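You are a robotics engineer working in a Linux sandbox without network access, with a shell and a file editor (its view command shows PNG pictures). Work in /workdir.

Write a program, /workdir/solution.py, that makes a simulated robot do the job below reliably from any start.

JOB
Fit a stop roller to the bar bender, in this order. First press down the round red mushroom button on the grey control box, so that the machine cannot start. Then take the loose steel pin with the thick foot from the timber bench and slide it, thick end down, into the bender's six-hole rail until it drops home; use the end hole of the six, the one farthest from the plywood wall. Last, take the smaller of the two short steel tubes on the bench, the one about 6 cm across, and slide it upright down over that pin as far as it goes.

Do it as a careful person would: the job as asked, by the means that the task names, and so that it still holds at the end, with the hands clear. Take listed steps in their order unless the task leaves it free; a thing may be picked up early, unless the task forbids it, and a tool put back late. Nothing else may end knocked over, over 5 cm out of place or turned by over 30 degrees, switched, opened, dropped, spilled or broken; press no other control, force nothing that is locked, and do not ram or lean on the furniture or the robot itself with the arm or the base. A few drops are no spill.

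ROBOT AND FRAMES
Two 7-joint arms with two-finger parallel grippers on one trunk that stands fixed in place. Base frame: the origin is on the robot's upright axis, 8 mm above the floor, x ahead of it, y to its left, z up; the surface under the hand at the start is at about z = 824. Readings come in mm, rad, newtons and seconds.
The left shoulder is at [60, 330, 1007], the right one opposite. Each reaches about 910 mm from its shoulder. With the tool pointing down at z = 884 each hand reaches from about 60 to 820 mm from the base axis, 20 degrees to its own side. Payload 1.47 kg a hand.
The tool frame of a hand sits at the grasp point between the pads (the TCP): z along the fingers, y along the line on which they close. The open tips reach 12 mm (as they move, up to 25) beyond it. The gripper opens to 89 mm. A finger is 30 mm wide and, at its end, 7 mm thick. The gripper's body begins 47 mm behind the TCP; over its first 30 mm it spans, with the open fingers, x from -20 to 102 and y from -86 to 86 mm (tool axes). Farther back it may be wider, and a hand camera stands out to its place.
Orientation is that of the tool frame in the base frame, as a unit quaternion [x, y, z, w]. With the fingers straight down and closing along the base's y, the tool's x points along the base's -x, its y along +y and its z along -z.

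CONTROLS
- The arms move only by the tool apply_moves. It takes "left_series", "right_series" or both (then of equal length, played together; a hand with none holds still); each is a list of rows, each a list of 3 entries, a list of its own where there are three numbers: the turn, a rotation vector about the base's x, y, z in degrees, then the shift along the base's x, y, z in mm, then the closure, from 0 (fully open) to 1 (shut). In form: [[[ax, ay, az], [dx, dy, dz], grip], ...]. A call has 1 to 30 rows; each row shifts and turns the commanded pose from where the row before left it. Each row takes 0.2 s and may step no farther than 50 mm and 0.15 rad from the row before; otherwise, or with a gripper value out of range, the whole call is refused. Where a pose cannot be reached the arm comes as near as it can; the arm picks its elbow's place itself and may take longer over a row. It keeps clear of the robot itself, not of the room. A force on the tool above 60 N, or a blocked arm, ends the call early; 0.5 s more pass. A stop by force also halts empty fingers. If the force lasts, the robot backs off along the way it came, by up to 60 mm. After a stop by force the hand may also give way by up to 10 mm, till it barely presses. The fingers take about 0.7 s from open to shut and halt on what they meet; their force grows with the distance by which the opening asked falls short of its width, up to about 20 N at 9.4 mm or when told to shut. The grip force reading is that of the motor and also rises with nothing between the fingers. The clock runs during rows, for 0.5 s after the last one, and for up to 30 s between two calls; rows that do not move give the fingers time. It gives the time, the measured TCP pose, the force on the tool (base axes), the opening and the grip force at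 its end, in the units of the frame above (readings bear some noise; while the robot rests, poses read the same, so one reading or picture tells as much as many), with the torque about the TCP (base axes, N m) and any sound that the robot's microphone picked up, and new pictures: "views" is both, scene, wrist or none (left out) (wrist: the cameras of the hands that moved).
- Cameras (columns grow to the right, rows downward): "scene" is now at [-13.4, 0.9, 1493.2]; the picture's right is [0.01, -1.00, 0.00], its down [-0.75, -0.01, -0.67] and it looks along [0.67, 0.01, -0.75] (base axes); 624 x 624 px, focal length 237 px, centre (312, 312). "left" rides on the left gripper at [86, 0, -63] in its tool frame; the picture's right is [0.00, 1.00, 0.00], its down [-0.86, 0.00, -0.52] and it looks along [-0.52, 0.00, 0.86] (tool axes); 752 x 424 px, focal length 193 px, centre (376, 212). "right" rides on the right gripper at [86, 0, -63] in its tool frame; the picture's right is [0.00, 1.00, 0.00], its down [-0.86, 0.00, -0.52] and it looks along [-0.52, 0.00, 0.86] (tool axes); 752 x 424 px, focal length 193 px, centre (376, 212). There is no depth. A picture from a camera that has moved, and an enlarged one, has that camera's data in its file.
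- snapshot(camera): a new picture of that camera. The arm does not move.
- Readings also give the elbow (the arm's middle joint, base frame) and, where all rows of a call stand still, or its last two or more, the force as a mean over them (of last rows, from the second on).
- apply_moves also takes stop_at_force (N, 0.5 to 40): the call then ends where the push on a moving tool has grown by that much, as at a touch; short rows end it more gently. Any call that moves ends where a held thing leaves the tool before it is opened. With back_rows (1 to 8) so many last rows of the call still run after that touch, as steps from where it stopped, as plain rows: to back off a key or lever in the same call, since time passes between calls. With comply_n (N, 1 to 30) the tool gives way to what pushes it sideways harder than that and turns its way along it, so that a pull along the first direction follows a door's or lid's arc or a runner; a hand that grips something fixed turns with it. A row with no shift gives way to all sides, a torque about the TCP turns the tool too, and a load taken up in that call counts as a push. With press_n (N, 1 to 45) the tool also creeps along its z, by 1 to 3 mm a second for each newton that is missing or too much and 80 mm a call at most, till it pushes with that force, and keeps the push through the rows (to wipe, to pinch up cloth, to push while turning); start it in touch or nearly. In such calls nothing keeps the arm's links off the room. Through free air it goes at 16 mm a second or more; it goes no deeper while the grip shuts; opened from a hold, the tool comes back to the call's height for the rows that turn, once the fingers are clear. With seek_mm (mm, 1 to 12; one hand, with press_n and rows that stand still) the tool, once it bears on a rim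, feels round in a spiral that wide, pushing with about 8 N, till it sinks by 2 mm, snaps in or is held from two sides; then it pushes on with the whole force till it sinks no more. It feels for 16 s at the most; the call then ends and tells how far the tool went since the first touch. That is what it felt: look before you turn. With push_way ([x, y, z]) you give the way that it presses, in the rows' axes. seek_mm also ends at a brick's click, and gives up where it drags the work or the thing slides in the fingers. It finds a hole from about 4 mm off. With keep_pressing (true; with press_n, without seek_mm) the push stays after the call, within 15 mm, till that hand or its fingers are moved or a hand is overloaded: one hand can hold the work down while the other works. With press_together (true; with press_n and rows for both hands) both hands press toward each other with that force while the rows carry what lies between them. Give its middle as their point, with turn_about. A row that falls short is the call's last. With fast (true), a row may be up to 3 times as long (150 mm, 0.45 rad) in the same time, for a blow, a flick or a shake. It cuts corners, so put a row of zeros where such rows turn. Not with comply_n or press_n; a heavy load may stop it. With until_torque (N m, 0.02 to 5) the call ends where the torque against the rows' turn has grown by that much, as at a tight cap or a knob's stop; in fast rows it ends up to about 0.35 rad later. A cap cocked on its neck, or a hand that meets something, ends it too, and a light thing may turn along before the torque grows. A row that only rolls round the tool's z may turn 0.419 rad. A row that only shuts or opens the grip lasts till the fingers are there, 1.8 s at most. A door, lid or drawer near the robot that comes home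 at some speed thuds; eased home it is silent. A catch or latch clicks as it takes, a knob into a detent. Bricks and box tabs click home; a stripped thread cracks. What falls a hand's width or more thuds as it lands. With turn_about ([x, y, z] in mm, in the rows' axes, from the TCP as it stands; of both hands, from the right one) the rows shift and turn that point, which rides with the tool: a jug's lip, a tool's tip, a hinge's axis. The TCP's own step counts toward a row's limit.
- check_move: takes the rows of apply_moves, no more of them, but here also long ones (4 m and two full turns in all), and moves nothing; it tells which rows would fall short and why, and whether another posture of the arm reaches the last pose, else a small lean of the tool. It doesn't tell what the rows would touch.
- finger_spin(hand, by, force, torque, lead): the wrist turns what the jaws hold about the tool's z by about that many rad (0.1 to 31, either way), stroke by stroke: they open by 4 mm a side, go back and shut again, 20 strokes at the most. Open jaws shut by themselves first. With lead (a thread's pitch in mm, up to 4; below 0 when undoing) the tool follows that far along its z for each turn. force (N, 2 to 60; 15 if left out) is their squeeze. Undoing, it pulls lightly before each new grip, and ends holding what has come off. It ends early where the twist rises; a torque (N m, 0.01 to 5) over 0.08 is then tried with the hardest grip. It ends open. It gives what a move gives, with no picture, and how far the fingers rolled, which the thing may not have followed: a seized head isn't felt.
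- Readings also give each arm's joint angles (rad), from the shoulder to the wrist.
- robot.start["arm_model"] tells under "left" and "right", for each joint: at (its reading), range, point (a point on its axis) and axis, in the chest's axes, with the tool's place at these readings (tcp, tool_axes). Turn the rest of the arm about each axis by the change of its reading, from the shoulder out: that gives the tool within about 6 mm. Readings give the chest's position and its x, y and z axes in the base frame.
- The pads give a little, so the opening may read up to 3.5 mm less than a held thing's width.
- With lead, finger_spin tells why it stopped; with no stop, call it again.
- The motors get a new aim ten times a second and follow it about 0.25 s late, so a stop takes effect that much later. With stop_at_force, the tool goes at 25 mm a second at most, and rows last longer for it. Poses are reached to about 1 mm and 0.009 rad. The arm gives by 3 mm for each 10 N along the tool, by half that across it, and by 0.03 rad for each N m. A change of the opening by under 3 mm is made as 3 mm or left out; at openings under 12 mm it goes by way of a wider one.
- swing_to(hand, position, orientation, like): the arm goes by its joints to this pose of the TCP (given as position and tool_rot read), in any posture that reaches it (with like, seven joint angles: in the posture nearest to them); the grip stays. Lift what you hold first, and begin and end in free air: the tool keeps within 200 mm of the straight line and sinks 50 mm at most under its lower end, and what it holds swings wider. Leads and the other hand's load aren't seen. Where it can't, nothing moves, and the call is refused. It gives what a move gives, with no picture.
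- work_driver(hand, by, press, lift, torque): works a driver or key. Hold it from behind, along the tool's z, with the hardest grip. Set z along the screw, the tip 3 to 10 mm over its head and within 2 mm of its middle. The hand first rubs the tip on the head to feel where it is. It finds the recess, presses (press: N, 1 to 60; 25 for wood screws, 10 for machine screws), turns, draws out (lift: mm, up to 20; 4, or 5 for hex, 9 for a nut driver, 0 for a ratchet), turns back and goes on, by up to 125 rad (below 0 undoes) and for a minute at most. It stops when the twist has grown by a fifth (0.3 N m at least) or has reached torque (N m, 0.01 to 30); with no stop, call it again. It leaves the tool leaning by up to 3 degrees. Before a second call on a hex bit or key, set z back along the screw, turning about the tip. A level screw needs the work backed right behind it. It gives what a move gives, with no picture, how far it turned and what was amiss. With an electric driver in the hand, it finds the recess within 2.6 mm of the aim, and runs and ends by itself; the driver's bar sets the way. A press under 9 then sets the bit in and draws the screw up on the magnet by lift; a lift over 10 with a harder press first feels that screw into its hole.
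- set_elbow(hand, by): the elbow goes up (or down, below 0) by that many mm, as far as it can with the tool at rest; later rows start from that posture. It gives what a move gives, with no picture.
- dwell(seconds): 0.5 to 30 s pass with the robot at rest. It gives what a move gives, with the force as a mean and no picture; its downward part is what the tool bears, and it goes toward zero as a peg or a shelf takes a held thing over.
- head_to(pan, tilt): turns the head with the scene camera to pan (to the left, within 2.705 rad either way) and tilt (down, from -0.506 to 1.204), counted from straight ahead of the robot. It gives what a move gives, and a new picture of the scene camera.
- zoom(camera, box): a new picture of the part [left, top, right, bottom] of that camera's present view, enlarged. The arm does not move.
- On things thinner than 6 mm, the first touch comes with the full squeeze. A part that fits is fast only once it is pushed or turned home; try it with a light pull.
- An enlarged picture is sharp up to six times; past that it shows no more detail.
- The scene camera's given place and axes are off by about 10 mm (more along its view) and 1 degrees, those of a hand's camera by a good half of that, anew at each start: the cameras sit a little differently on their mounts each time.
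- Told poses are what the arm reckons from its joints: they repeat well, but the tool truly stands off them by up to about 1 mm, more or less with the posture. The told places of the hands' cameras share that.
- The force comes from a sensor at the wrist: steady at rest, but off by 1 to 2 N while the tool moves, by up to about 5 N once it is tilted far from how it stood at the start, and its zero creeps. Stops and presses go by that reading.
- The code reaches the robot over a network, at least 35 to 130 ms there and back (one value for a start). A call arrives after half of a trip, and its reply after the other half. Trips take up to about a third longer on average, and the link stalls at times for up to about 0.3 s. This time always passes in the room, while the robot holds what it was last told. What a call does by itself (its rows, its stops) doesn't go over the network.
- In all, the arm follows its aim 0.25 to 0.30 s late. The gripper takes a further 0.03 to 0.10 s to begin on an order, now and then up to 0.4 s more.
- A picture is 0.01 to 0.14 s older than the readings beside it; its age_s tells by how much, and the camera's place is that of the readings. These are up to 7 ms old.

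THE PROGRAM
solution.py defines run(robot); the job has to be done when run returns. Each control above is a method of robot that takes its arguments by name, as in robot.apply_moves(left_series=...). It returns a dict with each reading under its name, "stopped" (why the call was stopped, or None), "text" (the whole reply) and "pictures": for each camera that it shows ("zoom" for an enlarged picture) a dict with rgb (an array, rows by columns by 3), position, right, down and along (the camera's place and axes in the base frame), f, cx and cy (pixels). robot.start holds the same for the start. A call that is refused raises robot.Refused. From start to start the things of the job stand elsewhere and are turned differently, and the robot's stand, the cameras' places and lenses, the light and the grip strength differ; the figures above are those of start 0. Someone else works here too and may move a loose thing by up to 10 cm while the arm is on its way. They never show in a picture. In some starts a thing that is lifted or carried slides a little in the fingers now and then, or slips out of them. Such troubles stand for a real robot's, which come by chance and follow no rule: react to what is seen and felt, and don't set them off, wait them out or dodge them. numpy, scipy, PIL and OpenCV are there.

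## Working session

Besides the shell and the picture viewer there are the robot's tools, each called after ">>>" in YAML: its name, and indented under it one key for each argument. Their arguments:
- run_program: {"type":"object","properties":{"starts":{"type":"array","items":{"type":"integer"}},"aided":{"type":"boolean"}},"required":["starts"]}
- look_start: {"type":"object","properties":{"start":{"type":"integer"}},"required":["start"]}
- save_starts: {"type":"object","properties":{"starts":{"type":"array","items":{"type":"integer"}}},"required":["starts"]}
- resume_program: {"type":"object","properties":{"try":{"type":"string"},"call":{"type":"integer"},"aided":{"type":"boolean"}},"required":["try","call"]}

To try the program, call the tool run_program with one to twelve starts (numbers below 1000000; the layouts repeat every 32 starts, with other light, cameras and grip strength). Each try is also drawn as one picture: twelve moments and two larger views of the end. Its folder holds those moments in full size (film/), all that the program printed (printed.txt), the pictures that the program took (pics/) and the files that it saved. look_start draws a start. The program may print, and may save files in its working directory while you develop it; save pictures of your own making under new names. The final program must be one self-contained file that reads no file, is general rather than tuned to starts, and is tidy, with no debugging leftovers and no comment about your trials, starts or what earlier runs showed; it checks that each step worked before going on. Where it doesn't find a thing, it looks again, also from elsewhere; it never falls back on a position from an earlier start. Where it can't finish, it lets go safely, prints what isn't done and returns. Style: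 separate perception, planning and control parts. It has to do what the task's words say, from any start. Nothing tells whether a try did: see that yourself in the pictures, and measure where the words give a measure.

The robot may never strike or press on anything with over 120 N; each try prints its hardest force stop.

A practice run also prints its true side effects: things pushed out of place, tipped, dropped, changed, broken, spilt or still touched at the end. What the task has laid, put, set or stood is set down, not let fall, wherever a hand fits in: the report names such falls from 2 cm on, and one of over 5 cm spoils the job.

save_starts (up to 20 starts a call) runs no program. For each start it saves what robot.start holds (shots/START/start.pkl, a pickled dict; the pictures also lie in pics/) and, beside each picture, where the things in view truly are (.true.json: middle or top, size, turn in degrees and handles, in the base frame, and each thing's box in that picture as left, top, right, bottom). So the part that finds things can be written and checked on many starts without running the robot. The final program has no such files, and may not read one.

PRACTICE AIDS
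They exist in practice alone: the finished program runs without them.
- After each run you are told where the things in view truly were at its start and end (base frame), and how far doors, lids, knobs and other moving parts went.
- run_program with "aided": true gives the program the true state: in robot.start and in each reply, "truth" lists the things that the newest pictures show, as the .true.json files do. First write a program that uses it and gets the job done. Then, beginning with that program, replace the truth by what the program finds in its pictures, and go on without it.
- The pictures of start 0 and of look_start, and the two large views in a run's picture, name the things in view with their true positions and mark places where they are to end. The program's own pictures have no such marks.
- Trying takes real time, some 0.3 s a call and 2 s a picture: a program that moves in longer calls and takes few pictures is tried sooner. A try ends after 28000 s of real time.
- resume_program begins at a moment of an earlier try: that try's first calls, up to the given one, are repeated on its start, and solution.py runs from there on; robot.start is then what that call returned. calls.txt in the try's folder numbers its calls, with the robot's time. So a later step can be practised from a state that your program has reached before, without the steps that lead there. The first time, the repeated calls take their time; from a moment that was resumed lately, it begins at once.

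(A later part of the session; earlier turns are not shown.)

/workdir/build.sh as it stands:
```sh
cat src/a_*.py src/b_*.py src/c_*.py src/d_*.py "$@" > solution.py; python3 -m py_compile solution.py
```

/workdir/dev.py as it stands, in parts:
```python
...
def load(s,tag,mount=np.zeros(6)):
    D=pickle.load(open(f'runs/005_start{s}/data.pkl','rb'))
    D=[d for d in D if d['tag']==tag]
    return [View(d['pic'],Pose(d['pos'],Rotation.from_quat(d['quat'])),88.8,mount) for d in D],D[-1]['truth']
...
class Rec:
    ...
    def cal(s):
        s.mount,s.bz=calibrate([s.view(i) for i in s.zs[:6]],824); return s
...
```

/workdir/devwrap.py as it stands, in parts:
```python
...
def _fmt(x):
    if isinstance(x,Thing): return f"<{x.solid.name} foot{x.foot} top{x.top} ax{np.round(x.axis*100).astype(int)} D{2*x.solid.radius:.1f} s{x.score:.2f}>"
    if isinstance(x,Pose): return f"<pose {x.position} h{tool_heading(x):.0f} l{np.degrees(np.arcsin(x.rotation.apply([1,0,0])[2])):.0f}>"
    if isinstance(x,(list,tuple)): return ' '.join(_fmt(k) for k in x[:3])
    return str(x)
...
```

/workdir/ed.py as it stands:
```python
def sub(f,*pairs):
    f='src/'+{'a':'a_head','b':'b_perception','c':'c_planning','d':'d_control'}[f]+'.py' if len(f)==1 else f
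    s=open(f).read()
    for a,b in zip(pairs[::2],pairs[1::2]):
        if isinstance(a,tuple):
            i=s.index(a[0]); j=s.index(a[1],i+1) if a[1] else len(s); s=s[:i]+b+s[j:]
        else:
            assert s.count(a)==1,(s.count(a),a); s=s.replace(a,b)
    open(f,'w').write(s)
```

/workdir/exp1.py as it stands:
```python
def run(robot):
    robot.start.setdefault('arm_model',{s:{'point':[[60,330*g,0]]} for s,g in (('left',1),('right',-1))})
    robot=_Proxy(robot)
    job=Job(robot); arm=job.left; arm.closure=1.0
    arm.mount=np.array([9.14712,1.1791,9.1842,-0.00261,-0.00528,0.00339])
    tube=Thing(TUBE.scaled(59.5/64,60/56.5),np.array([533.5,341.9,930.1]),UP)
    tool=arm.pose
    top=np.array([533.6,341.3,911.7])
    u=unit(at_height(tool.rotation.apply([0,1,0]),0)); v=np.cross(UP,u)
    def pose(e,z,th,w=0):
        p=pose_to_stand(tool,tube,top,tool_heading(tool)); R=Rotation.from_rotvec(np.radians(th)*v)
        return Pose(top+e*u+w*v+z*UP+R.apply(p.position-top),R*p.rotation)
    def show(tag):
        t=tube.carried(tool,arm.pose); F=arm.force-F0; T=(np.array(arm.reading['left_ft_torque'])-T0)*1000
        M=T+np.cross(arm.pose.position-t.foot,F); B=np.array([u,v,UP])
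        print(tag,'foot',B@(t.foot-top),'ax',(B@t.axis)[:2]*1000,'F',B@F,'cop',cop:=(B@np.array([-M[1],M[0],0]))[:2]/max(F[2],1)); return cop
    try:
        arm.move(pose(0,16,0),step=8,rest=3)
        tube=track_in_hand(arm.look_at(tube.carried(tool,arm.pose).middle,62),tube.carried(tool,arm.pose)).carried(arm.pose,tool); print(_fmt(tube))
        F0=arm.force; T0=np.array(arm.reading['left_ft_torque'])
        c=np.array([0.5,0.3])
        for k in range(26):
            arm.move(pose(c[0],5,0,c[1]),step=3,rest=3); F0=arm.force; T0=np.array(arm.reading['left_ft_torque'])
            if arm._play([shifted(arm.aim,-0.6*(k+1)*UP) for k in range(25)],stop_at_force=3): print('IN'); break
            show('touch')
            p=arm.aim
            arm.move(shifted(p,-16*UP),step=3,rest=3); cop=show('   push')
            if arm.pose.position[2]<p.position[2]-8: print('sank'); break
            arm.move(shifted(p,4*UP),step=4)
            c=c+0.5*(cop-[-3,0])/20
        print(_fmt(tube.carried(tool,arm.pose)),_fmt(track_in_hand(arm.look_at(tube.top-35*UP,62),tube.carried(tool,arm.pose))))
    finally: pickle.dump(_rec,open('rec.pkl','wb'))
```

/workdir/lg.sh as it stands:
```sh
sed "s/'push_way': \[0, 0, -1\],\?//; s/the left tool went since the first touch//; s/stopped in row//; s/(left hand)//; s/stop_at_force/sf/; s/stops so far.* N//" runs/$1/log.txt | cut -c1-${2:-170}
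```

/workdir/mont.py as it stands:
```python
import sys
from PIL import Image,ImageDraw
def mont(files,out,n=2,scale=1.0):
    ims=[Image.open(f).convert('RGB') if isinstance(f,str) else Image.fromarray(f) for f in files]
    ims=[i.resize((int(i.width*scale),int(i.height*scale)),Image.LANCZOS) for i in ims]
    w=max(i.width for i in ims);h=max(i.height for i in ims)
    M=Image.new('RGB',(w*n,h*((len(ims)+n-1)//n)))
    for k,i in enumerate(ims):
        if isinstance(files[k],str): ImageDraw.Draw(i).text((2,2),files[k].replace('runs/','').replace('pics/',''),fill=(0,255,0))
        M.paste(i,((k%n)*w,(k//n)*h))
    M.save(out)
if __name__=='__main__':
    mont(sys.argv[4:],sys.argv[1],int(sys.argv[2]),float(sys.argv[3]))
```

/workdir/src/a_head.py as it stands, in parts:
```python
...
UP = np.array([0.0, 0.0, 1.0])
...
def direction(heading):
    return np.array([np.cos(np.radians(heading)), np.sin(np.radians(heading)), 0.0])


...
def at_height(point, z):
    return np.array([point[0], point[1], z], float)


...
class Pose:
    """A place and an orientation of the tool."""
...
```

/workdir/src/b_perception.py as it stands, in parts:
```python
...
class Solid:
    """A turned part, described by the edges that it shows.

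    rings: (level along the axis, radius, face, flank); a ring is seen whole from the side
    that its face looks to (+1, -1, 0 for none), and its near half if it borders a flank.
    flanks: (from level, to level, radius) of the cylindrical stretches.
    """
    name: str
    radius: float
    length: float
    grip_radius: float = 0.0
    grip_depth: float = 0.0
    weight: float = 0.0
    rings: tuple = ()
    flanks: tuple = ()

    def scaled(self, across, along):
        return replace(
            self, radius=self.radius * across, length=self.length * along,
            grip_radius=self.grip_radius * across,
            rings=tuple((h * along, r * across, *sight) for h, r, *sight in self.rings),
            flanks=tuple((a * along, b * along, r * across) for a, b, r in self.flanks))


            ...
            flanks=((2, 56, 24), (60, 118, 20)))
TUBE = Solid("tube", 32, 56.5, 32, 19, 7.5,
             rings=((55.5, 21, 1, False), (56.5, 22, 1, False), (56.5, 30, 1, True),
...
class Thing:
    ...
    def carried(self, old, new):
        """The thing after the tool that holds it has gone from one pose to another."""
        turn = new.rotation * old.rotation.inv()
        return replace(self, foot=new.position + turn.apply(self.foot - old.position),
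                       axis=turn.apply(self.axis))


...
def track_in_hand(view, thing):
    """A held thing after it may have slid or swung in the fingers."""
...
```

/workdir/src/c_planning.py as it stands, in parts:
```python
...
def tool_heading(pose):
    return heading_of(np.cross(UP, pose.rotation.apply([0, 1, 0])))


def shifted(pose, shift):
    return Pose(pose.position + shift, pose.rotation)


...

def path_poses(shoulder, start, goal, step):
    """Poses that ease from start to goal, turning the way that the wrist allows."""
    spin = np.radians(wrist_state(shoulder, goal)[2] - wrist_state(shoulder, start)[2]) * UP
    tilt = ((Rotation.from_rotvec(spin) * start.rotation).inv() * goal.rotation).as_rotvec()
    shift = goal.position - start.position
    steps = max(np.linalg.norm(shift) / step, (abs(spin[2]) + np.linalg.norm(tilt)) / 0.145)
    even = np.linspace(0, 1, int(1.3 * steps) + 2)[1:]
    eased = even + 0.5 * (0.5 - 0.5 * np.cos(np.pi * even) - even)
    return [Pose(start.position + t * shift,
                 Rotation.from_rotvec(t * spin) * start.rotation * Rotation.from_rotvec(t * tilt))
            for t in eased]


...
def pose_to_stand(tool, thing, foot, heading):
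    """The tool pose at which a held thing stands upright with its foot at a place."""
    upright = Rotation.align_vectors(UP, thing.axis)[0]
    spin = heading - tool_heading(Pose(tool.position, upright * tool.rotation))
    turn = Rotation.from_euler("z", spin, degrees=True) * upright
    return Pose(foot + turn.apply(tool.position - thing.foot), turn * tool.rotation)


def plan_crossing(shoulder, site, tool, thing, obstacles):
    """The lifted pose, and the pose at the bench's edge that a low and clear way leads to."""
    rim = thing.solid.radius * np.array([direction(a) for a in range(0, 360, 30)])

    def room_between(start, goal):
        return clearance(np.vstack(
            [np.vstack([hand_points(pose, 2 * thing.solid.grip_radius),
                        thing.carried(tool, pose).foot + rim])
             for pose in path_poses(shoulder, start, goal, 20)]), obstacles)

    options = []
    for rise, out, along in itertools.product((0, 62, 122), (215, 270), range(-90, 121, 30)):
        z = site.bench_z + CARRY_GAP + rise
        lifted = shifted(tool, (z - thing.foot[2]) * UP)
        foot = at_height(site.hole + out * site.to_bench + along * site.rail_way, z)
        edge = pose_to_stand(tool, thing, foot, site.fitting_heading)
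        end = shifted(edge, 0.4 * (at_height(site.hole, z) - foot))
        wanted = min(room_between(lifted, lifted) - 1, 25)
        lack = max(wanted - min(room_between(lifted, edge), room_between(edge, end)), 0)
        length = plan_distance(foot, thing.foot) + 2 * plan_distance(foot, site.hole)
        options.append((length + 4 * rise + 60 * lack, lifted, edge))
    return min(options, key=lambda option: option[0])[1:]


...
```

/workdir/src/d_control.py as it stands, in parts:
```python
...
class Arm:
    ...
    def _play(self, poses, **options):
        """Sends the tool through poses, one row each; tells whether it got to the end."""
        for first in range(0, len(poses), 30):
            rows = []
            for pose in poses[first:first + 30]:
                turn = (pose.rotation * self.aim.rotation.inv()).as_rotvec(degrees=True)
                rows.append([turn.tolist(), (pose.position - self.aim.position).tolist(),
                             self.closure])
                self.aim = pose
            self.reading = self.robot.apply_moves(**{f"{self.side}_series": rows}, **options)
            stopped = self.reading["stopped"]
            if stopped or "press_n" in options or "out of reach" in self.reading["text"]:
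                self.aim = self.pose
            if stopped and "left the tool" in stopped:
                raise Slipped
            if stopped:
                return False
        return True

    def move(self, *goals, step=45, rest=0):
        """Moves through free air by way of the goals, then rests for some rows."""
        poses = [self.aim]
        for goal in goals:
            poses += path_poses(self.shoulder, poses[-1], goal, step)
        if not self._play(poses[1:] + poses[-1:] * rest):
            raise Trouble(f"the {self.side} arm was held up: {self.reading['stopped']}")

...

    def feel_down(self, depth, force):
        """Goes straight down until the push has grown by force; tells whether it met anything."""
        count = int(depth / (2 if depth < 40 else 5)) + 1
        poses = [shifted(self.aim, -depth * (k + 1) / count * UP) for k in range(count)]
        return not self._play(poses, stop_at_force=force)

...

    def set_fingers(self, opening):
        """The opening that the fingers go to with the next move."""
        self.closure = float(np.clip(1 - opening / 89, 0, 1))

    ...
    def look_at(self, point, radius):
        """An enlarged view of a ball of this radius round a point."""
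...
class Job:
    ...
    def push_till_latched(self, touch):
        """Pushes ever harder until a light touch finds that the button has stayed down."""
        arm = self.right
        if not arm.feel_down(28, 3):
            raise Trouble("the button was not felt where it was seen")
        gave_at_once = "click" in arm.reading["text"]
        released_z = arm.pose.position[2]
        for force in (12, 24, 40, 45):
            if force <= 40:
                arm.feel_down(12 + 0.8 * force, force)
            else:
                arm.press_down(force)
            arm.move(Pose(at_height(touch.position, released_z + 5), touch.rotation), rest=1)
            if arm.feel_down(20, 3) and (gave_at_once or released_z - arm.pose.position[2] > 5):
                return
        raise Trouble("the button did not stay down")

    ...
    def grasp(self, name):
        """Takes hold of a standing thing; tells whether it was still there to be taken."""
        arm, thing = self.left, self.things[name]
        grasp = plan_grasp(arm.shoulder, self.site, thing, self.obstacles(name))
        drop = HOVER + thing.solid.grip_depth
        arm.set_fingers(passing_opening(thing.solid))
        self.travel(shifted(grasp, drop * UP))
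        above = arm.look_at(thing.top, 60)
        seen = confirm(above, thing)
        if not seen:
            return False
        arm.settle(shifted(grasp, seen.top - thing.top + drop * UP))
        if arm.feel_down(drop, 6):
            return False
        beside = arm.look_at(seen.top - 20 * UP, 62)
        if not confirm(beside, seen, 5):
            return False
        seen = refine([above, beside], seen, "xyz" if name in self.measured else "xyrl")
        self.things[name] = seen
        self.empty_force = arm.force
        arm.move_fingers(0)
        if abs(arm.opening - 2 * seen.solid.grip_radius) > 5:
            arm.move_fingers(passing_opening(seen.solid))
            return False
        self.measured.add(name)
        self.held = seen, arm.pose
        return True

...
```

>>> resume_program:
  try: "007_start14"
  call: 109

```text
start 14: the program ran to its end; ended at 476 s after 107 calls; force stops 0; side effects: bush is still touched; picture: runs/013_start14/film.png
truly, at the start (base frame, mm): emergency stop middle [691.0, -315.0, 935.0], slid to 0.0 (shut 0.0, open 8.0); spare stop pin middle [508.0, 145.0, 885.0], turned -177.0 degrees; first pin rail hole top [533.0, 341.0, 793.0], turned -1.0 degrees; small roller bush middle [423.0, -207.0, 854.0], turned 29.0 degrees; return key middle [626.0, -313.0, 917.0], slid to -0.0 (shut 0.0, open 5.0)
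truly, at the end (base frame, mm): emergency stop middle [691.0, -315.0, 927.0], slid to 8.0 (shut 0.0, open 8.0); spare stop pin middle [533.0, 341.0, 853.0], turned -179.0 degrees; first pin rail hole top [533.0, 341.0, 793.0], turned -1.0 degrees; small roller bush middle [532.0, 340.0, 946.0], turned 8.0 degrees; large open stirrup leg middle [405.0, 522.0, 884.0], turned to 0.0 degrees (shut 0.0, open 50.0); large open stirrup leg middle [404.0, 523.0, 872.0], turned to 0.0 degrees (shut 0.0, open 50.0); rusty large open stirrup leg middle [405.0, 521.0, 860.0], turned to 0.0 degrees (shut 0.0, open 50.0); large open stirrup leg middle [404.0, 524.0, 848.0], turned to -0.0 degrees (shut 0.0, open 50.0); medium roller bush middle [732.0, 514.0, 871.0], turned -1.0 degrees; thin feed roller middle [729.0, 190.0, 822.0], turned to 0.0 degrees (shut 0.0, open 360.0); lump of scale middle [388.0, 585.0, 783.0], turned 93.0 degrees; long centre pin middle [715.0, 605.0, 853.0], turned -2.0 degrees; bending disc middle [715.0, 605.0, 810.0], turned to 47.5 degrees (shut 0.0, open 180.0); lump of scale middle [395.0, 616.0, 782.0], turned 0.0 degrees; run pedal middle [897.0, 250.0, 829.0], turned to -0.0 degrees (shut 0.0, open 12.0)
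truly, parts that move: emergency stop slides from 0 (shut) to 8 (open) mm: 0 at the start, 0 to 8 on the way, 8 at the end; return key slides from 0 (shut) to 5 (open) mm: -0 at the start, -0 to -0 on the way, -0 at the end; large open stirrup leg turns from 0 (shut) to 50 (open) degrees: 0 at the start, 0 to 0 on the way, 0 at the end; large open stirrup leg turns from 0 (shut) to 50 (open) degrees: 0 at the start, 0 to 0 on the way, 0 at the end; rusty large open stirrup leg turns from 0 (shut) to 50 (open) degrees: 0 at the start, 0 to 0 on the way, 0 at the end; large open stirrup leg turns from 0 (shut) to 50 (open) degrees: -0 at the start, -0 to -0 on the way, -0 at the end; thin feed roller turns from 0 (shut) to 360 (open) degrees: 0 at the start, 0 to 0 on the way, 0 at the end; bending disc turns from 0 (shut) to 180 (open) degrees: 47.5 at the start, 47.5 to 47.5 on the way, 47.5 at the end
0.8] F [ 0.1 -0.5  1.6] cop [-7.5 28.2]
   push foot [ 0.4  1.9 -4.2] ax [11.6 -6.1] F [ 5.9 -3.3 25.2] cop [-7.   2.9]
touch foot [ 0.9  1.6 -4.5] ax [-1.8 -0.8] F [-0.3 -0.4  1.5] cop [22.2  0.2]
   push foot [-0.6  2.7 -4.5] ax [10.5 -8.7] F [ 6.2 -2.4 26.3] cop [-3.3 -1.3]
touch foot [ 1.3  1.1 -3.4] ax [ 3.2 -5.4] F [ 0.3 -0.1  1.9] cop [-41.3  36.9]
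   push foot [-0.5  1.8 -5. ] ax [  6.1 -13.2] F [ 3.5 -3.  23.8] cop [9.1 2.2]
touch foot [ 1.6  1.1 -4.9] ax [-2.9  3. ] F [-0.3 -0.7  1. ] cop [  3.  111.2]
   push foot [ 0.4  2.  -5.2] ax [ 0.3 -4.6] F [ 4.7 -2.3 25.4] cop [6.5 1.7]
touch foot [ 2.5  0.3 -5. ] ax [ 3.1 -4.6] F [0.1 0.4 0.6] cop [-59.9  -2.6]
   push foot [ 0.6  2.1 -5. ] ax [ 12.5 -11.6] F [ 6.7 -3.1 25.7] cop [-5.5 -0.4]
touch foot [ 0.7  1.2 -5.1] ax [-0.5  8.3] F [-1.1 -0.1  1.3] cop [52.8 10.4]
   push foot [-0.7  2.7 -5.4] ax [ 3.5 -1.1] F [ 5.4 -2.6 26.6] cop [10.2  3.7]
touch foot [ 2.7  1.5 -5.1] ax [ 2.1 -3.8] F [0.  0.  1.4] cop [-30.4  -9.8]
   push foot [ 1.   2.8 -5.8] ax [ 14.4 -11.8] F [ 6.5 -3.1 26. ] cop [-7.5  1.9]
touch foot [ 2.6  1.3 -5.6] ax [ 1.  -5.5] F [-0.5  1.2  1.4] cop [-18.8 -43.6]
   push foot [ 0.7  1.4 -5.6] ax [  3.4 -11.3] F [ 7.7 -4.1 27.5] cop [0.5 0.9]
touch foot [ 1.6  0.5 -5.7] ax [-1.8 10.3] F [-0.2 -0.1  1.3] cop [-9.8 20.2]
   push foot [ 0.9  3.3 -6.1] ax [ 5.7 -0.2] F [ 6.9 -0.5 24.9] cop [-8.3 -3.3]
touch foot [ 1.9  1.1 -4. ] ax [-2.4 -3.1] F [0.3 0.2 0.9] cop [-64.8 -59.6]
   push foot [ 0.9  1.7 -6. ] ax [ 6.7 -8.7] F [ 6.  -3.1 24.2] cop [-5.1 -0.6]
touch foot [ 3.   1.6 -5.9] ax [-3.7 -4.1] F [0.2 1.1 2. ] cop [  9.7 -44.2]
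   push foot [ 0.3  2.3 -6.3] ax [ 9.3 -9.7] F [ 6.3 -2.5 26.4] cop [-6.2 -1.7]
touch foot [ 1.   0.2 -5.8] ax [1.3 3.6] F [-0.4  0.1  0.7] cop [26.1  2. ]
   push foot [-1.9  2.  -6.6] ax [ 5.9 -6. ] F [ 2.8 -0.6 21.9] cop [-0.7  6.5]
touch foot [ 1.1  1.9 -6.6] ax [ 7.9 -1.4] F [ 0.2 -0.2  1.3] cop [-45.4  -8.8]
   push foot [-0.6  3.3 -6.6] ax [22.6 -8.8] F [ 6.3 -2.6 25. ] cop [-9.1  0.4]
touch foot [ 1.9  1.  -6.2] ax [-1.8 -0.8] F [ 0.3 -0.6  1.4] cop [-61.8  78.8]
   push foot [ 0.7  1.9 -7. ] ax [ 7.2 -5.9] F [ 6.7 -3.3 25.4] cop [-7.  -0.5]
touch foot [ 1.8  1.2 -6.7] ax [0. 0.] F [-0.1 -0.1  1.4] cop [-10.6 -19.8]
   push foot [-0.5  2.  -7.1] ax [ 5.8 -8.6] F [ 4.  -2.5 26. ] cop [ 6.9 -3.7]
<tube foot[532.7 339.4 908. ] top[532.8 339.4 968. ] ax[  0   0 100] D59.5 s0.47> <tube foot[533.  340.3 915. ] top[533.1 340.2 975. ] ax[  0   0 100] D59.5 s0.48>
```

```bash
cd /workdir && grep -n "measure <pin" runs/007_start8/log.txt; python3 - <<'E'
from dev import *
np.set_printoptions(precision=5)
r=Rec('007_start8').cal(); print(repr(r.mount),r.bz); print(r.R[68][2]['text'][:330])
from ed import sub
import shutil; shutil.copy('exp1.py','exp2.py')
sub('exp2.py','np.array([9.14712,1.1791,9.1842,-0.00261,-0.00528,0.00339])','np.'+repr(r.mount),
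'TUBE.scaled(59.5/64,60/56.5),np.array([533.5,341.9,930.1])','TUBE.scaled(60.2/64,56/56.5),np.array([477.7,430.2,935.3])',
'[533.6,341.3,911.7]','[477.8,429.3,917]',
("        c=np.array([0.5","        print(_fmt(tube.c"),'''        c=np.array([0.,0.])
        for k in range(8):
            arm.move(pose(c[0],5,0,c[1]),step=3,rest=3); F0=arm.force; T0=np.array(arm.reading['left_ft_torque'])
            if arm._play([shifted(arm.aim,-0.6*(k+1)*UP) for k in range(20)],stop_at_force=3): print('IN'); break
            show('touch')
            p=arm.aim
            arm.move(shifted(p,-5*UP),step=3,rest=3); cop=show('   push')
            if arm.pose.position[2]<p.position[2]-3: print('sank'); break
            arm.move(shifted(p,4*UP),step=4)
            c=c+0.5*(cop-[-3,0])/20
        for k in range(4): arm.move(shifted(arm.aim,-5*UP),step=3,rest=3); show('down')
        for d in [0.5]*4+[-0.5]*8+[0.5]*4: arm.move(shifted(arm.aim,d*u),step=3,rest=3); show('side')
        for k in range(2): arm.move(shifted(arm.aim,5*UP),step=3,rest=3); show('up')
''')
E
sh build.sh devwrap.py exp2.py
```

```text
68:  = measure <pin foot[478.1 430.1 797.7] top[478.1 430.1 918.1] ax[  0   0 100] D47.9 s0.40>
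array([-1.34606,  1.03999, -1.85447,  0.00687,  0.00308, -0.0063 ]) 829.0
clock: 153.3
left_position: [476.8, 426.4, 887.8]
left_tool_rot: [0.931, -0.293, 0.21, 0.062]
left_ft_force: [8.5, 14.6, -2.8]
left_mean force: [-0.47, 0.03, -0.55]
left_ft_torque: [0.15, -0.1, -0.01]
left_grip_width: 60.3
left_grasp_force: 27.8
left_joint angles: [0.089, -0.176, -0.419, 2.559, 0.562, 0.539, -1.4]
left_elbow: [5
```

>>> resume_program:
  try: "007_start8"
  call: 64

```text
start 8: the program ran to its end; ended at 173 s after 28 calls; force stops 0; side effects: bush is still touched; picture: runs/014_start8/film.png
truly, at the start (base frame, mm): emergency stop middle [721.0, -200.0, 939.0], slid to 0.0 (shut 0.0, open 8.0); spare stop pin middle [505.0, 86.0, 889.0], turned -33.0 degrees; first pin rail hole top [476.0, 429.0, 797.0], turned 6.0 degrees; small roller bush middle [434.0, -12.0, 856.0], turned -73.0 degrees
truly, at the end (base frame, mm): emergency stop middle [721.0, -200.0, 931.0], slid to 8.0 (shut 0.0, open 8.0); spare stop pin middle [477.0, 428.0, 857.0], turned -33.0 degrees; first pin rail hole top [476.0, 429.0, 797.0], turned 6.0 degrees; small roller bush middle [477.0, 428.0, 929.0], turned -73.0 degrees; large open stirrup leg middle [325.0, 591.0, 888.0], turned to 0.0 degrees (shut 0.0, open 50.0); large open stirrup leg middle [325.0, 592.0, 876.0], turned to 0.0 degrees (shut 0.0, open 50.0); rusty large open stirrup leg middle [326.0, 590.0, 864.0], turned to 0.0 degrees (shut 0.0, open 50.0); large open stirrup leg middle [325.0, 593.0, 852.0], turned to -0.0 degrees (shut 0.0, open 50.0); lump of scale middle [316.0, 556.0, 786.0], turned 163.0 degrees; thin feed roller middle [691.0, 306.0, 826.0], turned to 0.0 degrees (shut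 0.0, open 360.0); medium roller bush middle [651.0, 627.0, 875.0], turned 6.0 degrees; lump of scale middle [307.0, 587.0, 787.0], turned 158.0 degrees; short bending pin middle [651.0, 627.0, 853.0], turned 6.0 degrees; lump of scale middle [313.0, 620.0, 786.0], turned 137.0 degrees; lump of scale middle [300.0, 651.0, 787.0], turned 101.0 degrees; long centre pin middle [621.0, 714.0, 857.0], turned 6.0 degrees
truly, parts that move: emergency stop slides from 0 (shut) to 8 (open) mm: 0 at the start, 0 to 8 on the way, 8 at the end; return key slides from 0 (shut) to 5 (open) mm: -0 at the start, -0 to -0 on the way, -0 at the end; mains isolator turns from 0 (shut) to 90 (open) degrees: 0 at the start, 0 to 0 on the way, 0 at the end; bend angle dial turns from 0 (shut) to 100 (open) degrees: 50 at the start, 50 to 50 on the way, 50 at the end; thin feed roller turns from 0 (shut) to 360 (open) degrees: 0 at the start, 0 to 0 on the way, 0 at the end; large open stirrup leg turns from 0 (shut) to 50 (open) degrees: 0 at the start, 0 to 0 on the way, 0 at the end; run pedal turns from 0 (shut) to 12 (open) degrees: -0 at the start, -0 to -0 on the way, -0 at the end; large open stirrup leg turns from 0 (shut) to 50 (open) degrees: 0 at the start, 0 to 0 on the way, 0 at the end
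<tube foot[478.  430.5 935.4] top[478.  430.5 991.4] ax[  0   0 100] D60.2 s0.43>
touch foot [-0.1  0.5 -0.3] ax [1.8 0.6] F [ 0.2 -0.1  1.2] cop [-43.4 -15.9]
   push foot [ 0.3  0.3 -5.6] ax [-0.6  1.8] F [-0.3 -1.1 -0.4] cop [-1.5  5.6]
sank
down foot [  0.1   0.3 -10.5] ax [2.3 0.8] F [-0.2 -0.7 -0.1] cop [-20.7 -35.9]
down foot [  0.2   0.7 -15.9] ax [1.8 0.6] F [-0.4 -0.3 -0.2] cop [ -5.1 -29.3]
down foot [  0.4   0.6 -21. ] ax [ 0. -0.] F [-0.5 -0.4 -0.2] cop [ -0.5 -13.1]
down foot [  0.3   0.6 -26.1] ax [1.8 0.6] F [-0.4 -0.3 -0.3] cop [  8.8 -31.1]
side foot [  0.4   0.5 -25.7] ax [ 2.9 -1.1] F [-2.6  1.   0.3] cop [ 81.  -21.4]
side foot [  1.    0.4 -25.9] ax [2.3 0.8] F [-1.9  1.3  0. ] cop [ 56.5 -31.3]
side foot [  1.4   0.2 -25.9] ax [2.3 0.8] F [-2.1  1.3 -0.3] cop [ 72.1 -23.6]
side foot [  1.5   0.1 -25.9] ax [ 2.5 -1.2] F [-3.6  0.2 -0.4] cop [112.3 -34.8]
side foot [  1.6   0.2 -26.1] ax [ 0. -0.] F [-0.8 -0.3 -0.4] cop [ 35.8 -31.9]
side foot [  1.4   0.3 -26. ] ax [ 2.5 -1.2] F [-0.6 -0.4 -0.4] cop [ 29.  -45.3]
side foot [  1.4   0.3 -26. ] ax [ 2.5 -1.2] F [-0.6 -0.4 -0.4] cop [ 28.5 -28.4]
side foot [  1.3   0.2 -26. ] ax [-0.8 -2.3] F [1.5 1.4 0. ] cop [ 24.5 -40.8]
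side foot [  0.2   0.3 -26.1] ax [ 0. -0.] F [ 1.7  0.1 -0.8] cop [-14.3 -15.9]
side foot [  0.2   0.3 -26. ] ax [ 0. -0.] F [ 1.5 -0.3 -0.5] cop [ 13.  -10.9]
side foot [ -0.8   0.7 -26.2] ax [ 0. -0.] F [ 2.4 -0.   0.1] cop [ -3.9 -73.9]
side foot [ -0.8   0.7 -26.2] ax [ 0. -0.] F [ 2.5 -0.1  0. ] cop [  1.7 -64.9]
side foot [ -0.8   0.7 -26.2] ax [ 0. -0.] F [ 2.4  0.1 -0.2] cop [-14.2 -61.1]
side foot [ -0.8   0.7 -26.2] ax [ 0. -0.] F [ 2.4 -0.  -0.2] cop [ -8.5 -52.1]
side foot [ -0.6   0.6 -25.9] ax [1.8 0.6] F [-0.2  0.3 -0.3] cop [  9.6 -61.5]
side foot [ -0.4   0.3 -25.5] ax [ 2.9 -1.1] F [-2.4  1.2  0.3] cop [ 62.3 -74.1]
up foot [  0.8   0.2 -20.9] ax [0.4 0.1] F [-0.2 -0.4 -0.5] cop [ -4.7 -19.8]
up foot [  0.7   0.4 -15.4] ax [ 2.5 -1.2] F [-0.1 -0.2 -0.3] cop [  4.2 -42.8]
<tube foot[477.7 428.5 901.6] top[477.5 428.4 957.6] ax[  0   0 100] D60.2 s0.43> <tube foot[477.9 427.9 902. ] top[477.8 427.8 958. ] ax[  0   0 100] D60.2 s0.51>
```

```bash
cd /workdir && python3 - <<'E'
from ed import sub
sub('exp1.py',
("        c=np.array([0.5","        print(_fmt(tube.c"),'''        def touch(e,w,th):
            arm.move(pose(e,8,th,w),step=3,rest=1)
            arm._play([shifted(arm.aim,-0.6*(k+1)*UP) for k in range(30)],stop_at_force=2); show(('probe',e,w))
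            return (tube.carried(tool,arm.pose).foot-top)[2]
        z0=touch(4,0,12)
        for e,z,th in [(4,-3,12),(0,-3,12),(-4,-4,12),(-8,-6,12),(-11,-8,12),(-11,-10,8),(-11,-12,5),(-11,-14,2),(-11,-16,0),(-11,-16,-2),(-11,-16,-3),(-11,-16,-4),(-11,-18,-6),(-9,-20,-2),(-5,-20,-1),(0,-20,0),(0,-24,0),(0,-28,0)]:
            arm.move(pose(e,z+z0,th,0),step=2,rest=2); show((e,z,th))
''')
E
sh build.sh devwrap.py exp1.py
```

```text
(no output)
```

>>> resume_program:
  try: "007_start14"
  call: 109

```text
start 14: the program ran to its end; ended at 222 s after 23 calls; force stops 0; side effects: bush is still touched; picture: runs/015_start14/film.png
truly, at the start (base frame, mm): emergency stop middle [691.0, -315.0, 935.0], slid to 0.0 (shut 0.0, open 8.0); spare stop pin middle [508.0, 145.0, 885.0], turned -177.0 degrees; first pin rail hole top [533.0, 341.0, 793.0], turned -1.0 degrees; small roller bush middle [423.0, -207.0, 854.0], turned 29.0 degrees; return key middle [626.0, -313.0, 917.0], slid to -0.0 (shut 0.0, open 5.0)
truly, at the end (base frame, mm): emergency stop middle [691.0, -315.0, 927.0], slid to 8.0 (shut 0.0, open 8.0); spare stop pin middle [532.0, 341.0, 853.0], turned -177.0 degrees; first pin rail hole top [533.0, 341.0, 793.0], turned -1.0 degrees; small roller bush middle [537.0, 344.0, 942.0], turned 9.0 degrees; large open stirrup leg middle [405.0, 522.0, 884.0], turned to 0.0 degrees (shut 0.0, open 50.0); large open stirrup leg middle [404.0, 523.0, 872.0], turned to 0.0 degrees (shut 0.0, open 50.0); rusty large open stirrup leg middle [405.0, 521.0, 860.0], turned to 0.0 degrees (shut 0.0, open 50.0); large open stirrup leg middle [404.0, 524.0, 848.0], turned to -0.0 degrees (shut 0.0, open 50.0); medium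 roller bush middle [732.0, 514.0, 871.0], turned -1.0 degrees; thin feed roller middle [729.0, 190.0, 822.0], turned to 0.0 degrees (shut 0.0, open 360.0); lump of scale middle [388.0, 585.0, 783.0], turned 93.0 degrees; long centre pin middle [715.0, 605.0, 853.0], turned -2.0 degrees; bending disc middle [715.0, 605.0, 810.0], turned to 47.5 degrees (shut 0.0, open 180.0); lump of scale middle [395.0, 616.0, 782.0], turned 0.0 degrees; run pedal middle [897.0, 250.0, 829.0], turned to -0.0 degrees (shut 0.0, open 12.0)
truly, parts that move: emergency stop slides from 0 (shut) to 8 (open) mm: 0 at the start, 0 to 8 on the way, 8 at the end; return key slides from 0 (shut) to 5 (open) mm: -0 at the start, -0 to -0 on the way, -0 at the end; large open stirrup leg turns from 0 (shut) to 50 (open) degrees: 0 at the start, 0 to 0 on the way, 0 at the end; large open stirrup leg turns from 0 (shut) to 50 (open) degrees: 0 at the start, 0 to 0 on the way, 0 at the end; rusty large open stirrup leg turns from 0 (shut) to 50 (open) degrees: 0 at the start, 0 to 0 on the way, 0 at the end; large open stirrup leg turns from 0 (shut) to 50 (open) degrees: -0 at the start, -0 to -0 on the way, -0 at the end; thin feed roller turns from 0 (shut) to 360 (open) degrees: 0 at the start, 0 to 0 on the way, 0 at the end; bending disc turns from 0 (shut) to 180 (open) degrees: 47.5 at the start, 47.5 to 47.5 on the way, 47.5 at the end
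<tube foot[533.4 341.9 929.7] top[533.4 341.9 989.7] ax[  0   0 100] D59.5 s0.47>
('probe', 4, 0) foot [ 3.9 -0.1 -0.9] ax [211.2  -0.7] F [ 0.6 -1.   0.8] cop [17.3  9.8]
(4, -3, 12) foot [ 3.2 -0.2 -1.2] ax [214.5  -0.4] F [-0.1 -1.4  6.5] cop [ -2.5 -13.4]
(0, -3, 12) foot [ 2.2 -0.3 -1.1] ax [209.5  -1.6] F [ 4.2 -2.2 10. ] cop [-3.2  4.8]
(-4, -4, 12) foot [-2.   0.3 -0.5] ax [209.9  -3.3] F [ 5.  -1.3 11.5] cop [-8.3  4.2]
(-8, -6, 12) foot [-2.1  0.3 -0.5] ax [201.7  -3. ] F [13.6 -4.9 16.8] cop [-8.6  3.4]
(-11, -8, 12) foot [-3.9  1.5 -1.2] ax [198.9  -1.5] F [15.3 -3.4 18.9] cop [1.1 6. ]
(-11, -10, 8) foot [-3.9  1.5 -1.2] ax [130.2   4.7] F [16.8 -3.6 23.2] cop [-8.6  0.2]
(-11, -12, 5) foot [-3.6  1.5 -1.1] ax [84.1  5.5] F [17.8 -3.7 26.4] cop [-8.1  5.6]
(-11, -14, 2) foot [-3.7  1.5 -1. ] ax [28.6  6.4] F [18.8 -4.1 30.1] cop [-6.5 -7. ]
(-11, -16, 0) foot [-3.5  1.8 -1. ] ax [-4.5  4. ] F [20.3 -5.6 33. ] cop [-8.4 -2. ]
(-11, -16, -2) foot [-3.5  1.8 -0.9] ax [-47.4   5.9] F [19.7 -6.2 33.5] cop [-6.9 -0.6]
(-11, -16, -3) foot [-3.6  1.9 -0.8] ax [-64.9   4.9] F [19.4 -5.8 33.7] cop [-8.4 -1.5]
(-11, -16, -4) foot [-10.1   1.8  -6.4] ax [-67.9  -0.3] F [ 4.4 -0.6 20.5] cop [ 2.8 -7.6]
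(-11, -18, -6) foot [-10.8   2.3  -6.7] ax [-99.3  -3.2] F [ 3.3 -0.9 22.9] cop [ 6.7 -6.1]
(-9, -20, -2) foot [-12.6   2.5  -6.3] ax [-21.9 -12.3] F [-0.4  0.5 23.1] cop [8.7 6.8]
(-5, -20, -1) foot [-11.4   1.9  -6. ] ax [  1.3 -10.1] F [-4.1 -1.5 23.7] cop [8.3 6.8]
(0, -20, 0) foot [-4.8  1.  -6.8] ax [10.2 -8.9] F [-3.6 -2.  22.8] cop [ 22.1 -14. ]
(0, -24, 0) foot [-4.5  1.2 -7. ] ax [ 8.4 -9.6] F [ 0.1 -3.6 30. ] cop [18.9 -8.1]
(0, -28, 0) foot [-4.8  1.5 -9.5] ax [  9.1 -11.4] F [ 1.4 -3.6 32. ] cop [12.4  1.3]
<tube foot[538.1 343.5 902.2] top[537.2 343.6 962.2] ax[ -1   0 100] D59.5 s0.47> <tube foot[538.  344.2 911.7] top[537.1 344.3 971.7] ax[ -1   0 100] D59.5 s0.50>
```

```bash
cd /workdir && python3 - <<'E'
from ed import sub
sub('c','''def plan_crossing(''','''def tipped(upright, pivot, aside, height, tilt):
    """A pose leant about a pivot along the fingers' closing line, then shifted that way and up."""
    way = direction(tool_heading(upright) + 90)
    turn = Rotation.from_rotvec(np.radians(tilt) * np.cross(UP, way))
    return Pose(pivot + aside * way + height * UP + turn.apply(upright.position - pivot),
                turn * upright.rotation)


def plan_threading(upright, mouth, solid):
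    """Poses that start a close fit whose parts are not quite in line.

    Tipped, the thing dips one side of its rim past the seat's rim (first pose). Lightly
    pressed, it is drawn against that side, which centres it, and is then righted.
    """
    clear, drawn = (3, -5) if solid.hollow else (-3, 2.5)
    stages = (clear, 0, 9), (clear, -3, 9), (drawn, -3.5, 9), (drawn, -4, -1), (0, -6, 0)
    return [tipped(upright, mouth, *stage) for stage in stages]


def plan_crossing(''',
'def path_poses(shoulder, start, goal, step):','def path_poses(shoulder, start, goal, step, turn_step=0.145):',
'np.linalg.norm(tilt)) / 0.145)','np.linalg.norm(tilt)) / turn_step)')
sub('b','''    rings: tuple = ()
''','''    hollow: bool = False
    rings: tuple = ()
''','TUBE = Solid("tube", 32, 56.5, 32, 19, 7.5,','TUBE = Solid("tube", 32, 56.5, 32, 19, 7.5, hollow=True,')
sub('d','''            if stopped or "press_n" in options or "out of reach" in self.reading["text"]:''','''            if stopped or "out of reach" in self.reading["text"]:''',
("    def feel_down","    def set_fingers"),'''    def work(self, *goals):
        """Goes slowly by way of the goals while in touch with something."""
        poses = [self.aim]
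        for goal in goals:
            poses += path_poses(self.shoulder, poses[-1], goal, 1.5, 0.03)
        self._play(poses[1:])

    def feel_down(self, depth, force, step=2):
        """Goes straight down until the push has grown by force; tells whether it met anything."""
        count = min(int(depth / step) + 1, 30)
        poses = [shifted(self.aim, -depth * (k + 1) / count * UP) for k in range(count)]
        return not self._play(poses, stop_at_force=force)

''',
('        for force in (12, 24, 40, 45):','            arm.move(Pose(at_height(touch'),'''        for force, step in ((12, 2), (24, 2), (40, 2), (40, 5)):
            arm.feel_down(12 + force, force, step)
''','if arm.feel_down(drop, 6):','if arm.feel_down(drop, 6, 5):')
sub('exp2.py',("        c=np.array([0.,0.])","        print(_fmt(tube.c"),'''        rng=np.random.default_rng(0)
        for k in range(14):
            err=np.r_[rng.uniform(-1.8,1.8,2),0]; mouth=top+err+[-1,-0.5,0]
            first,*rest=plan_threading(pose_to_stand(tool,tube,mouth,tool_heading(tool)),mouth,tube.solid)
            arm.move(shifted(first,7*UP),step=8,rest=2); F0=arm.force
            arm.feel_down(12,3,1); h=arm.aim.position[2]-first.position[2]
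            arm.work(*[shifted(p,h*UP) for p in rest])
            show(f'{err[:2]} h {h:.1f}')
            arm.move(shifted(arm.aim,18*UP),step=6,rest=2)
            tube=track_in_hand(arm.look_at(tube.carried(tool,arm.pose).middle,62),tube.carried(tool,arm.pose)).carried(arm.pose,tool)
''')
E
sh build.sh devwrap.py exp2.py
```

```text
(no output)
```

>>> resume_program:
  try: "007_start8"
  call: 64

```text
start 8: the program crashed; ended at 155 s after 12 calls; force stops 0; side effects: bush is still touched; picture: runs/016_start8/film.png
truly, at the start (base frame, mm): emergency stop middle [721.0, -200.0, 939.0], slid to 0.0 (shut 0.0, open 8.0); spare stop pin middle [505.0, 86.0, 889.0], turned -33.0 degrees; first pin rail hole top [476.0, 429.0, 797.0], turned 6.0 degrees; small roller bush middle [434.0, -12.0, 856.0], turned -73.0 degrees
truly, at the end (base frame, mm): emergency stop middle [721.0, -200.0, 931.0], slid to 8.0 (shut 0.0, open 8.0); spare stop pin middle [476.0, 428.0, 857.0], turned -33.0 degrees; first pin rail hole top [476.0, 429.0, 797.0], turned 6.0 degrees; small roller bush middle [470.0, 430.0, 958.0], turned -74.0 degrees; large open stirrup leg middle [325.0, 591.0, 888.0], turned to 0.0 degrees (shut 0.0, open 50.0); large open stirrup leg middle [325.0, 592.0, 876.0], turned to 0.0 degrees (shut 0.0, open 50.0); rusty large open stirrup leg middle [326.0, 590.0, 864.0], turned to 0.0 degrees (shut 0.0, open 50.0); large open stirrup leg middle [325.0, 593.0, 852.0], turned to -0.0 degrees (shut 0.0, open 50.0); lump of scale middle [316.0, 556.0, 786.0], turned 163.0 degrees; medium roller bush middle [651.0, 627.0, 875.0], turned 6.0 degrees; thin feed roller middle [691.0, 306.0, 826.0], turned to 0.0 degrees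 (shut 0.0, open 360.0); lump of scale middle [307.0, 587.0, 787.0], turned 158.0 degrees; short bending pin middle [651.0, 627.0, 853.0], turned 6.0 degrees; lump of scale middle [313.0, 620.0, 786.0], turned 137.0 degrees; long centre pin middle [621.0, 714.0, 857.0], turned 6.0 degrees; lump of scale middle [303.0, 683.0, 786.0], turned 7.0 degrees
truly, parts that move: emergency stop slides from 0 (shut) to 8 (open) mm: 0 at the start, 0 to 8 on the way, 8 at the end; large open stirrup leg turns from 0 (shut) to 50 (open) degrees: 0 at the start, 0 to 0 on the way, 0 at the end; large open stirrup leg turns from 0 (shut) to 50 (open) degrees: 0 at the start, 0 to 0 on the way, 0 at the end; rusty large open stirrup leg turns from 0 (shut) to 50 (open) degrees: 0 at the start, 0 to 0 on the way, 0 at the end; large open stirrup leg turns from 0 (shut) to 50 (open) degrees: -0 at the start, -0 to -0 on the way, -0 at the end; thin feed roller turns from 0 (shut) to 360 (open) degrees: 0 at the start, 0 to 0 on the way, 0 at the end; bending disc turns from 0 (shut) to 180 (open) degrees: 47.5 at the start, 47.5 to 47.5 on the way, 47.5 at the end; run pedal turns from 0 (shut) to 12 (open) degrees: -0 at the start, -0 to -0 on the way, -0 at the end
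<tube foot[478.  430.5 935.4] top[478.  430.5 991.4] ax[  0   0 100] D60.2 s0.43>
[ 0.5 -0.8] h -1.7 foot [ 1.5 -0.3 -8.5] ax [-1.3 -6.2] F [-2.6  1.4  1.2] cop [-3.7 10. ]
[-1.7 -1.7] h 3.6 foot [ 2.7 -1.7 -1. ] ax [2.3 0.8] F [-2.4 -0.1  3. ] cop [ 50.3 -17.7]
Traceback (most recent call last):
  File "solution.py", line 1135, in run
    tube=track_in_hand(arm.look_at(tube.carried(tool,arm.pose).middle,62),tube.carried(tool,arm.pose)).carried(arm.pose,tool)
         ^^^^^^^^^^^^^^^^^^^^^^^^^^^^^^^^^^^^^^^^^^^^^^^^^^^^^^^^^^^^^^^^^^^^^^^^^^^^^^^^^^^^^^^^^^^^^^^^^^^^^
AttributeError: 'NoneType' object has no attribute 'carried'
```

```bash
cd /workdir && sh lg.sh 016_start8; python3 -c "
import pickle,numpy as np
from mont import mont
R=pickle.load(open('runs/016_start8/rec.pkl','rb'))
ims=[r['pictures']['zoom']['rgb'] for n,k,r in R if n=='zoom']
mont(ims[-2:],'m.png',2,0.8)
"
```

```text
1 130.5 l  [478.2, 428.3, 969.7] F [0.1, 0.0, -6.8] w 60.3
2 zoom 
  = track_in_hand <tube foot[478.4 429.  933.6] top[478.4 428.9 989.6] ax[  0   0 100] D60.2 s0.43>
3 132.3 l  [482.8, 433.8, 959.9] F [0.0, 0.1, -7.0] w 60.3
4 135.6 l {'sf': 3} [482.6, 433.2, 951.0] F [-0.7, 0.4, -6.1] w 60.3  13 : touch
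5 141.1 l  [476.3, 427.8, 944.6] F [2.7, 1.3, -5.8] w 60.3
6 142.9 l  [477.2, 428.2, 963.7] F [0.1, -0.1, -7.0] w 60.3
7 zoom 
  = track_in_hand <tube foot[479.5 427.1 929.3] top[479.3 427.5 985.3] ax[  0   1 100] D60.2 s0.42>
8 144.9 l  [477.9, 434.4, 958.2] F [0.1, -0.1, -7.0] w 60.3
9 147.0 l {'sf': 3} [478.3, 434.3, 954.7] F [0.2, 0.2, -6.6] w 60.3  8 : touch
10 152.5 l  [472.6, 429.0, 950.4] F [1.5, 1.9, -4.0] w 60.3
11 154.3 l  [472.2, 428.3, 967.0] F [0.2, -0.1, -7.1] w 60.3
12 zoom 
  = track_in_hand None
```

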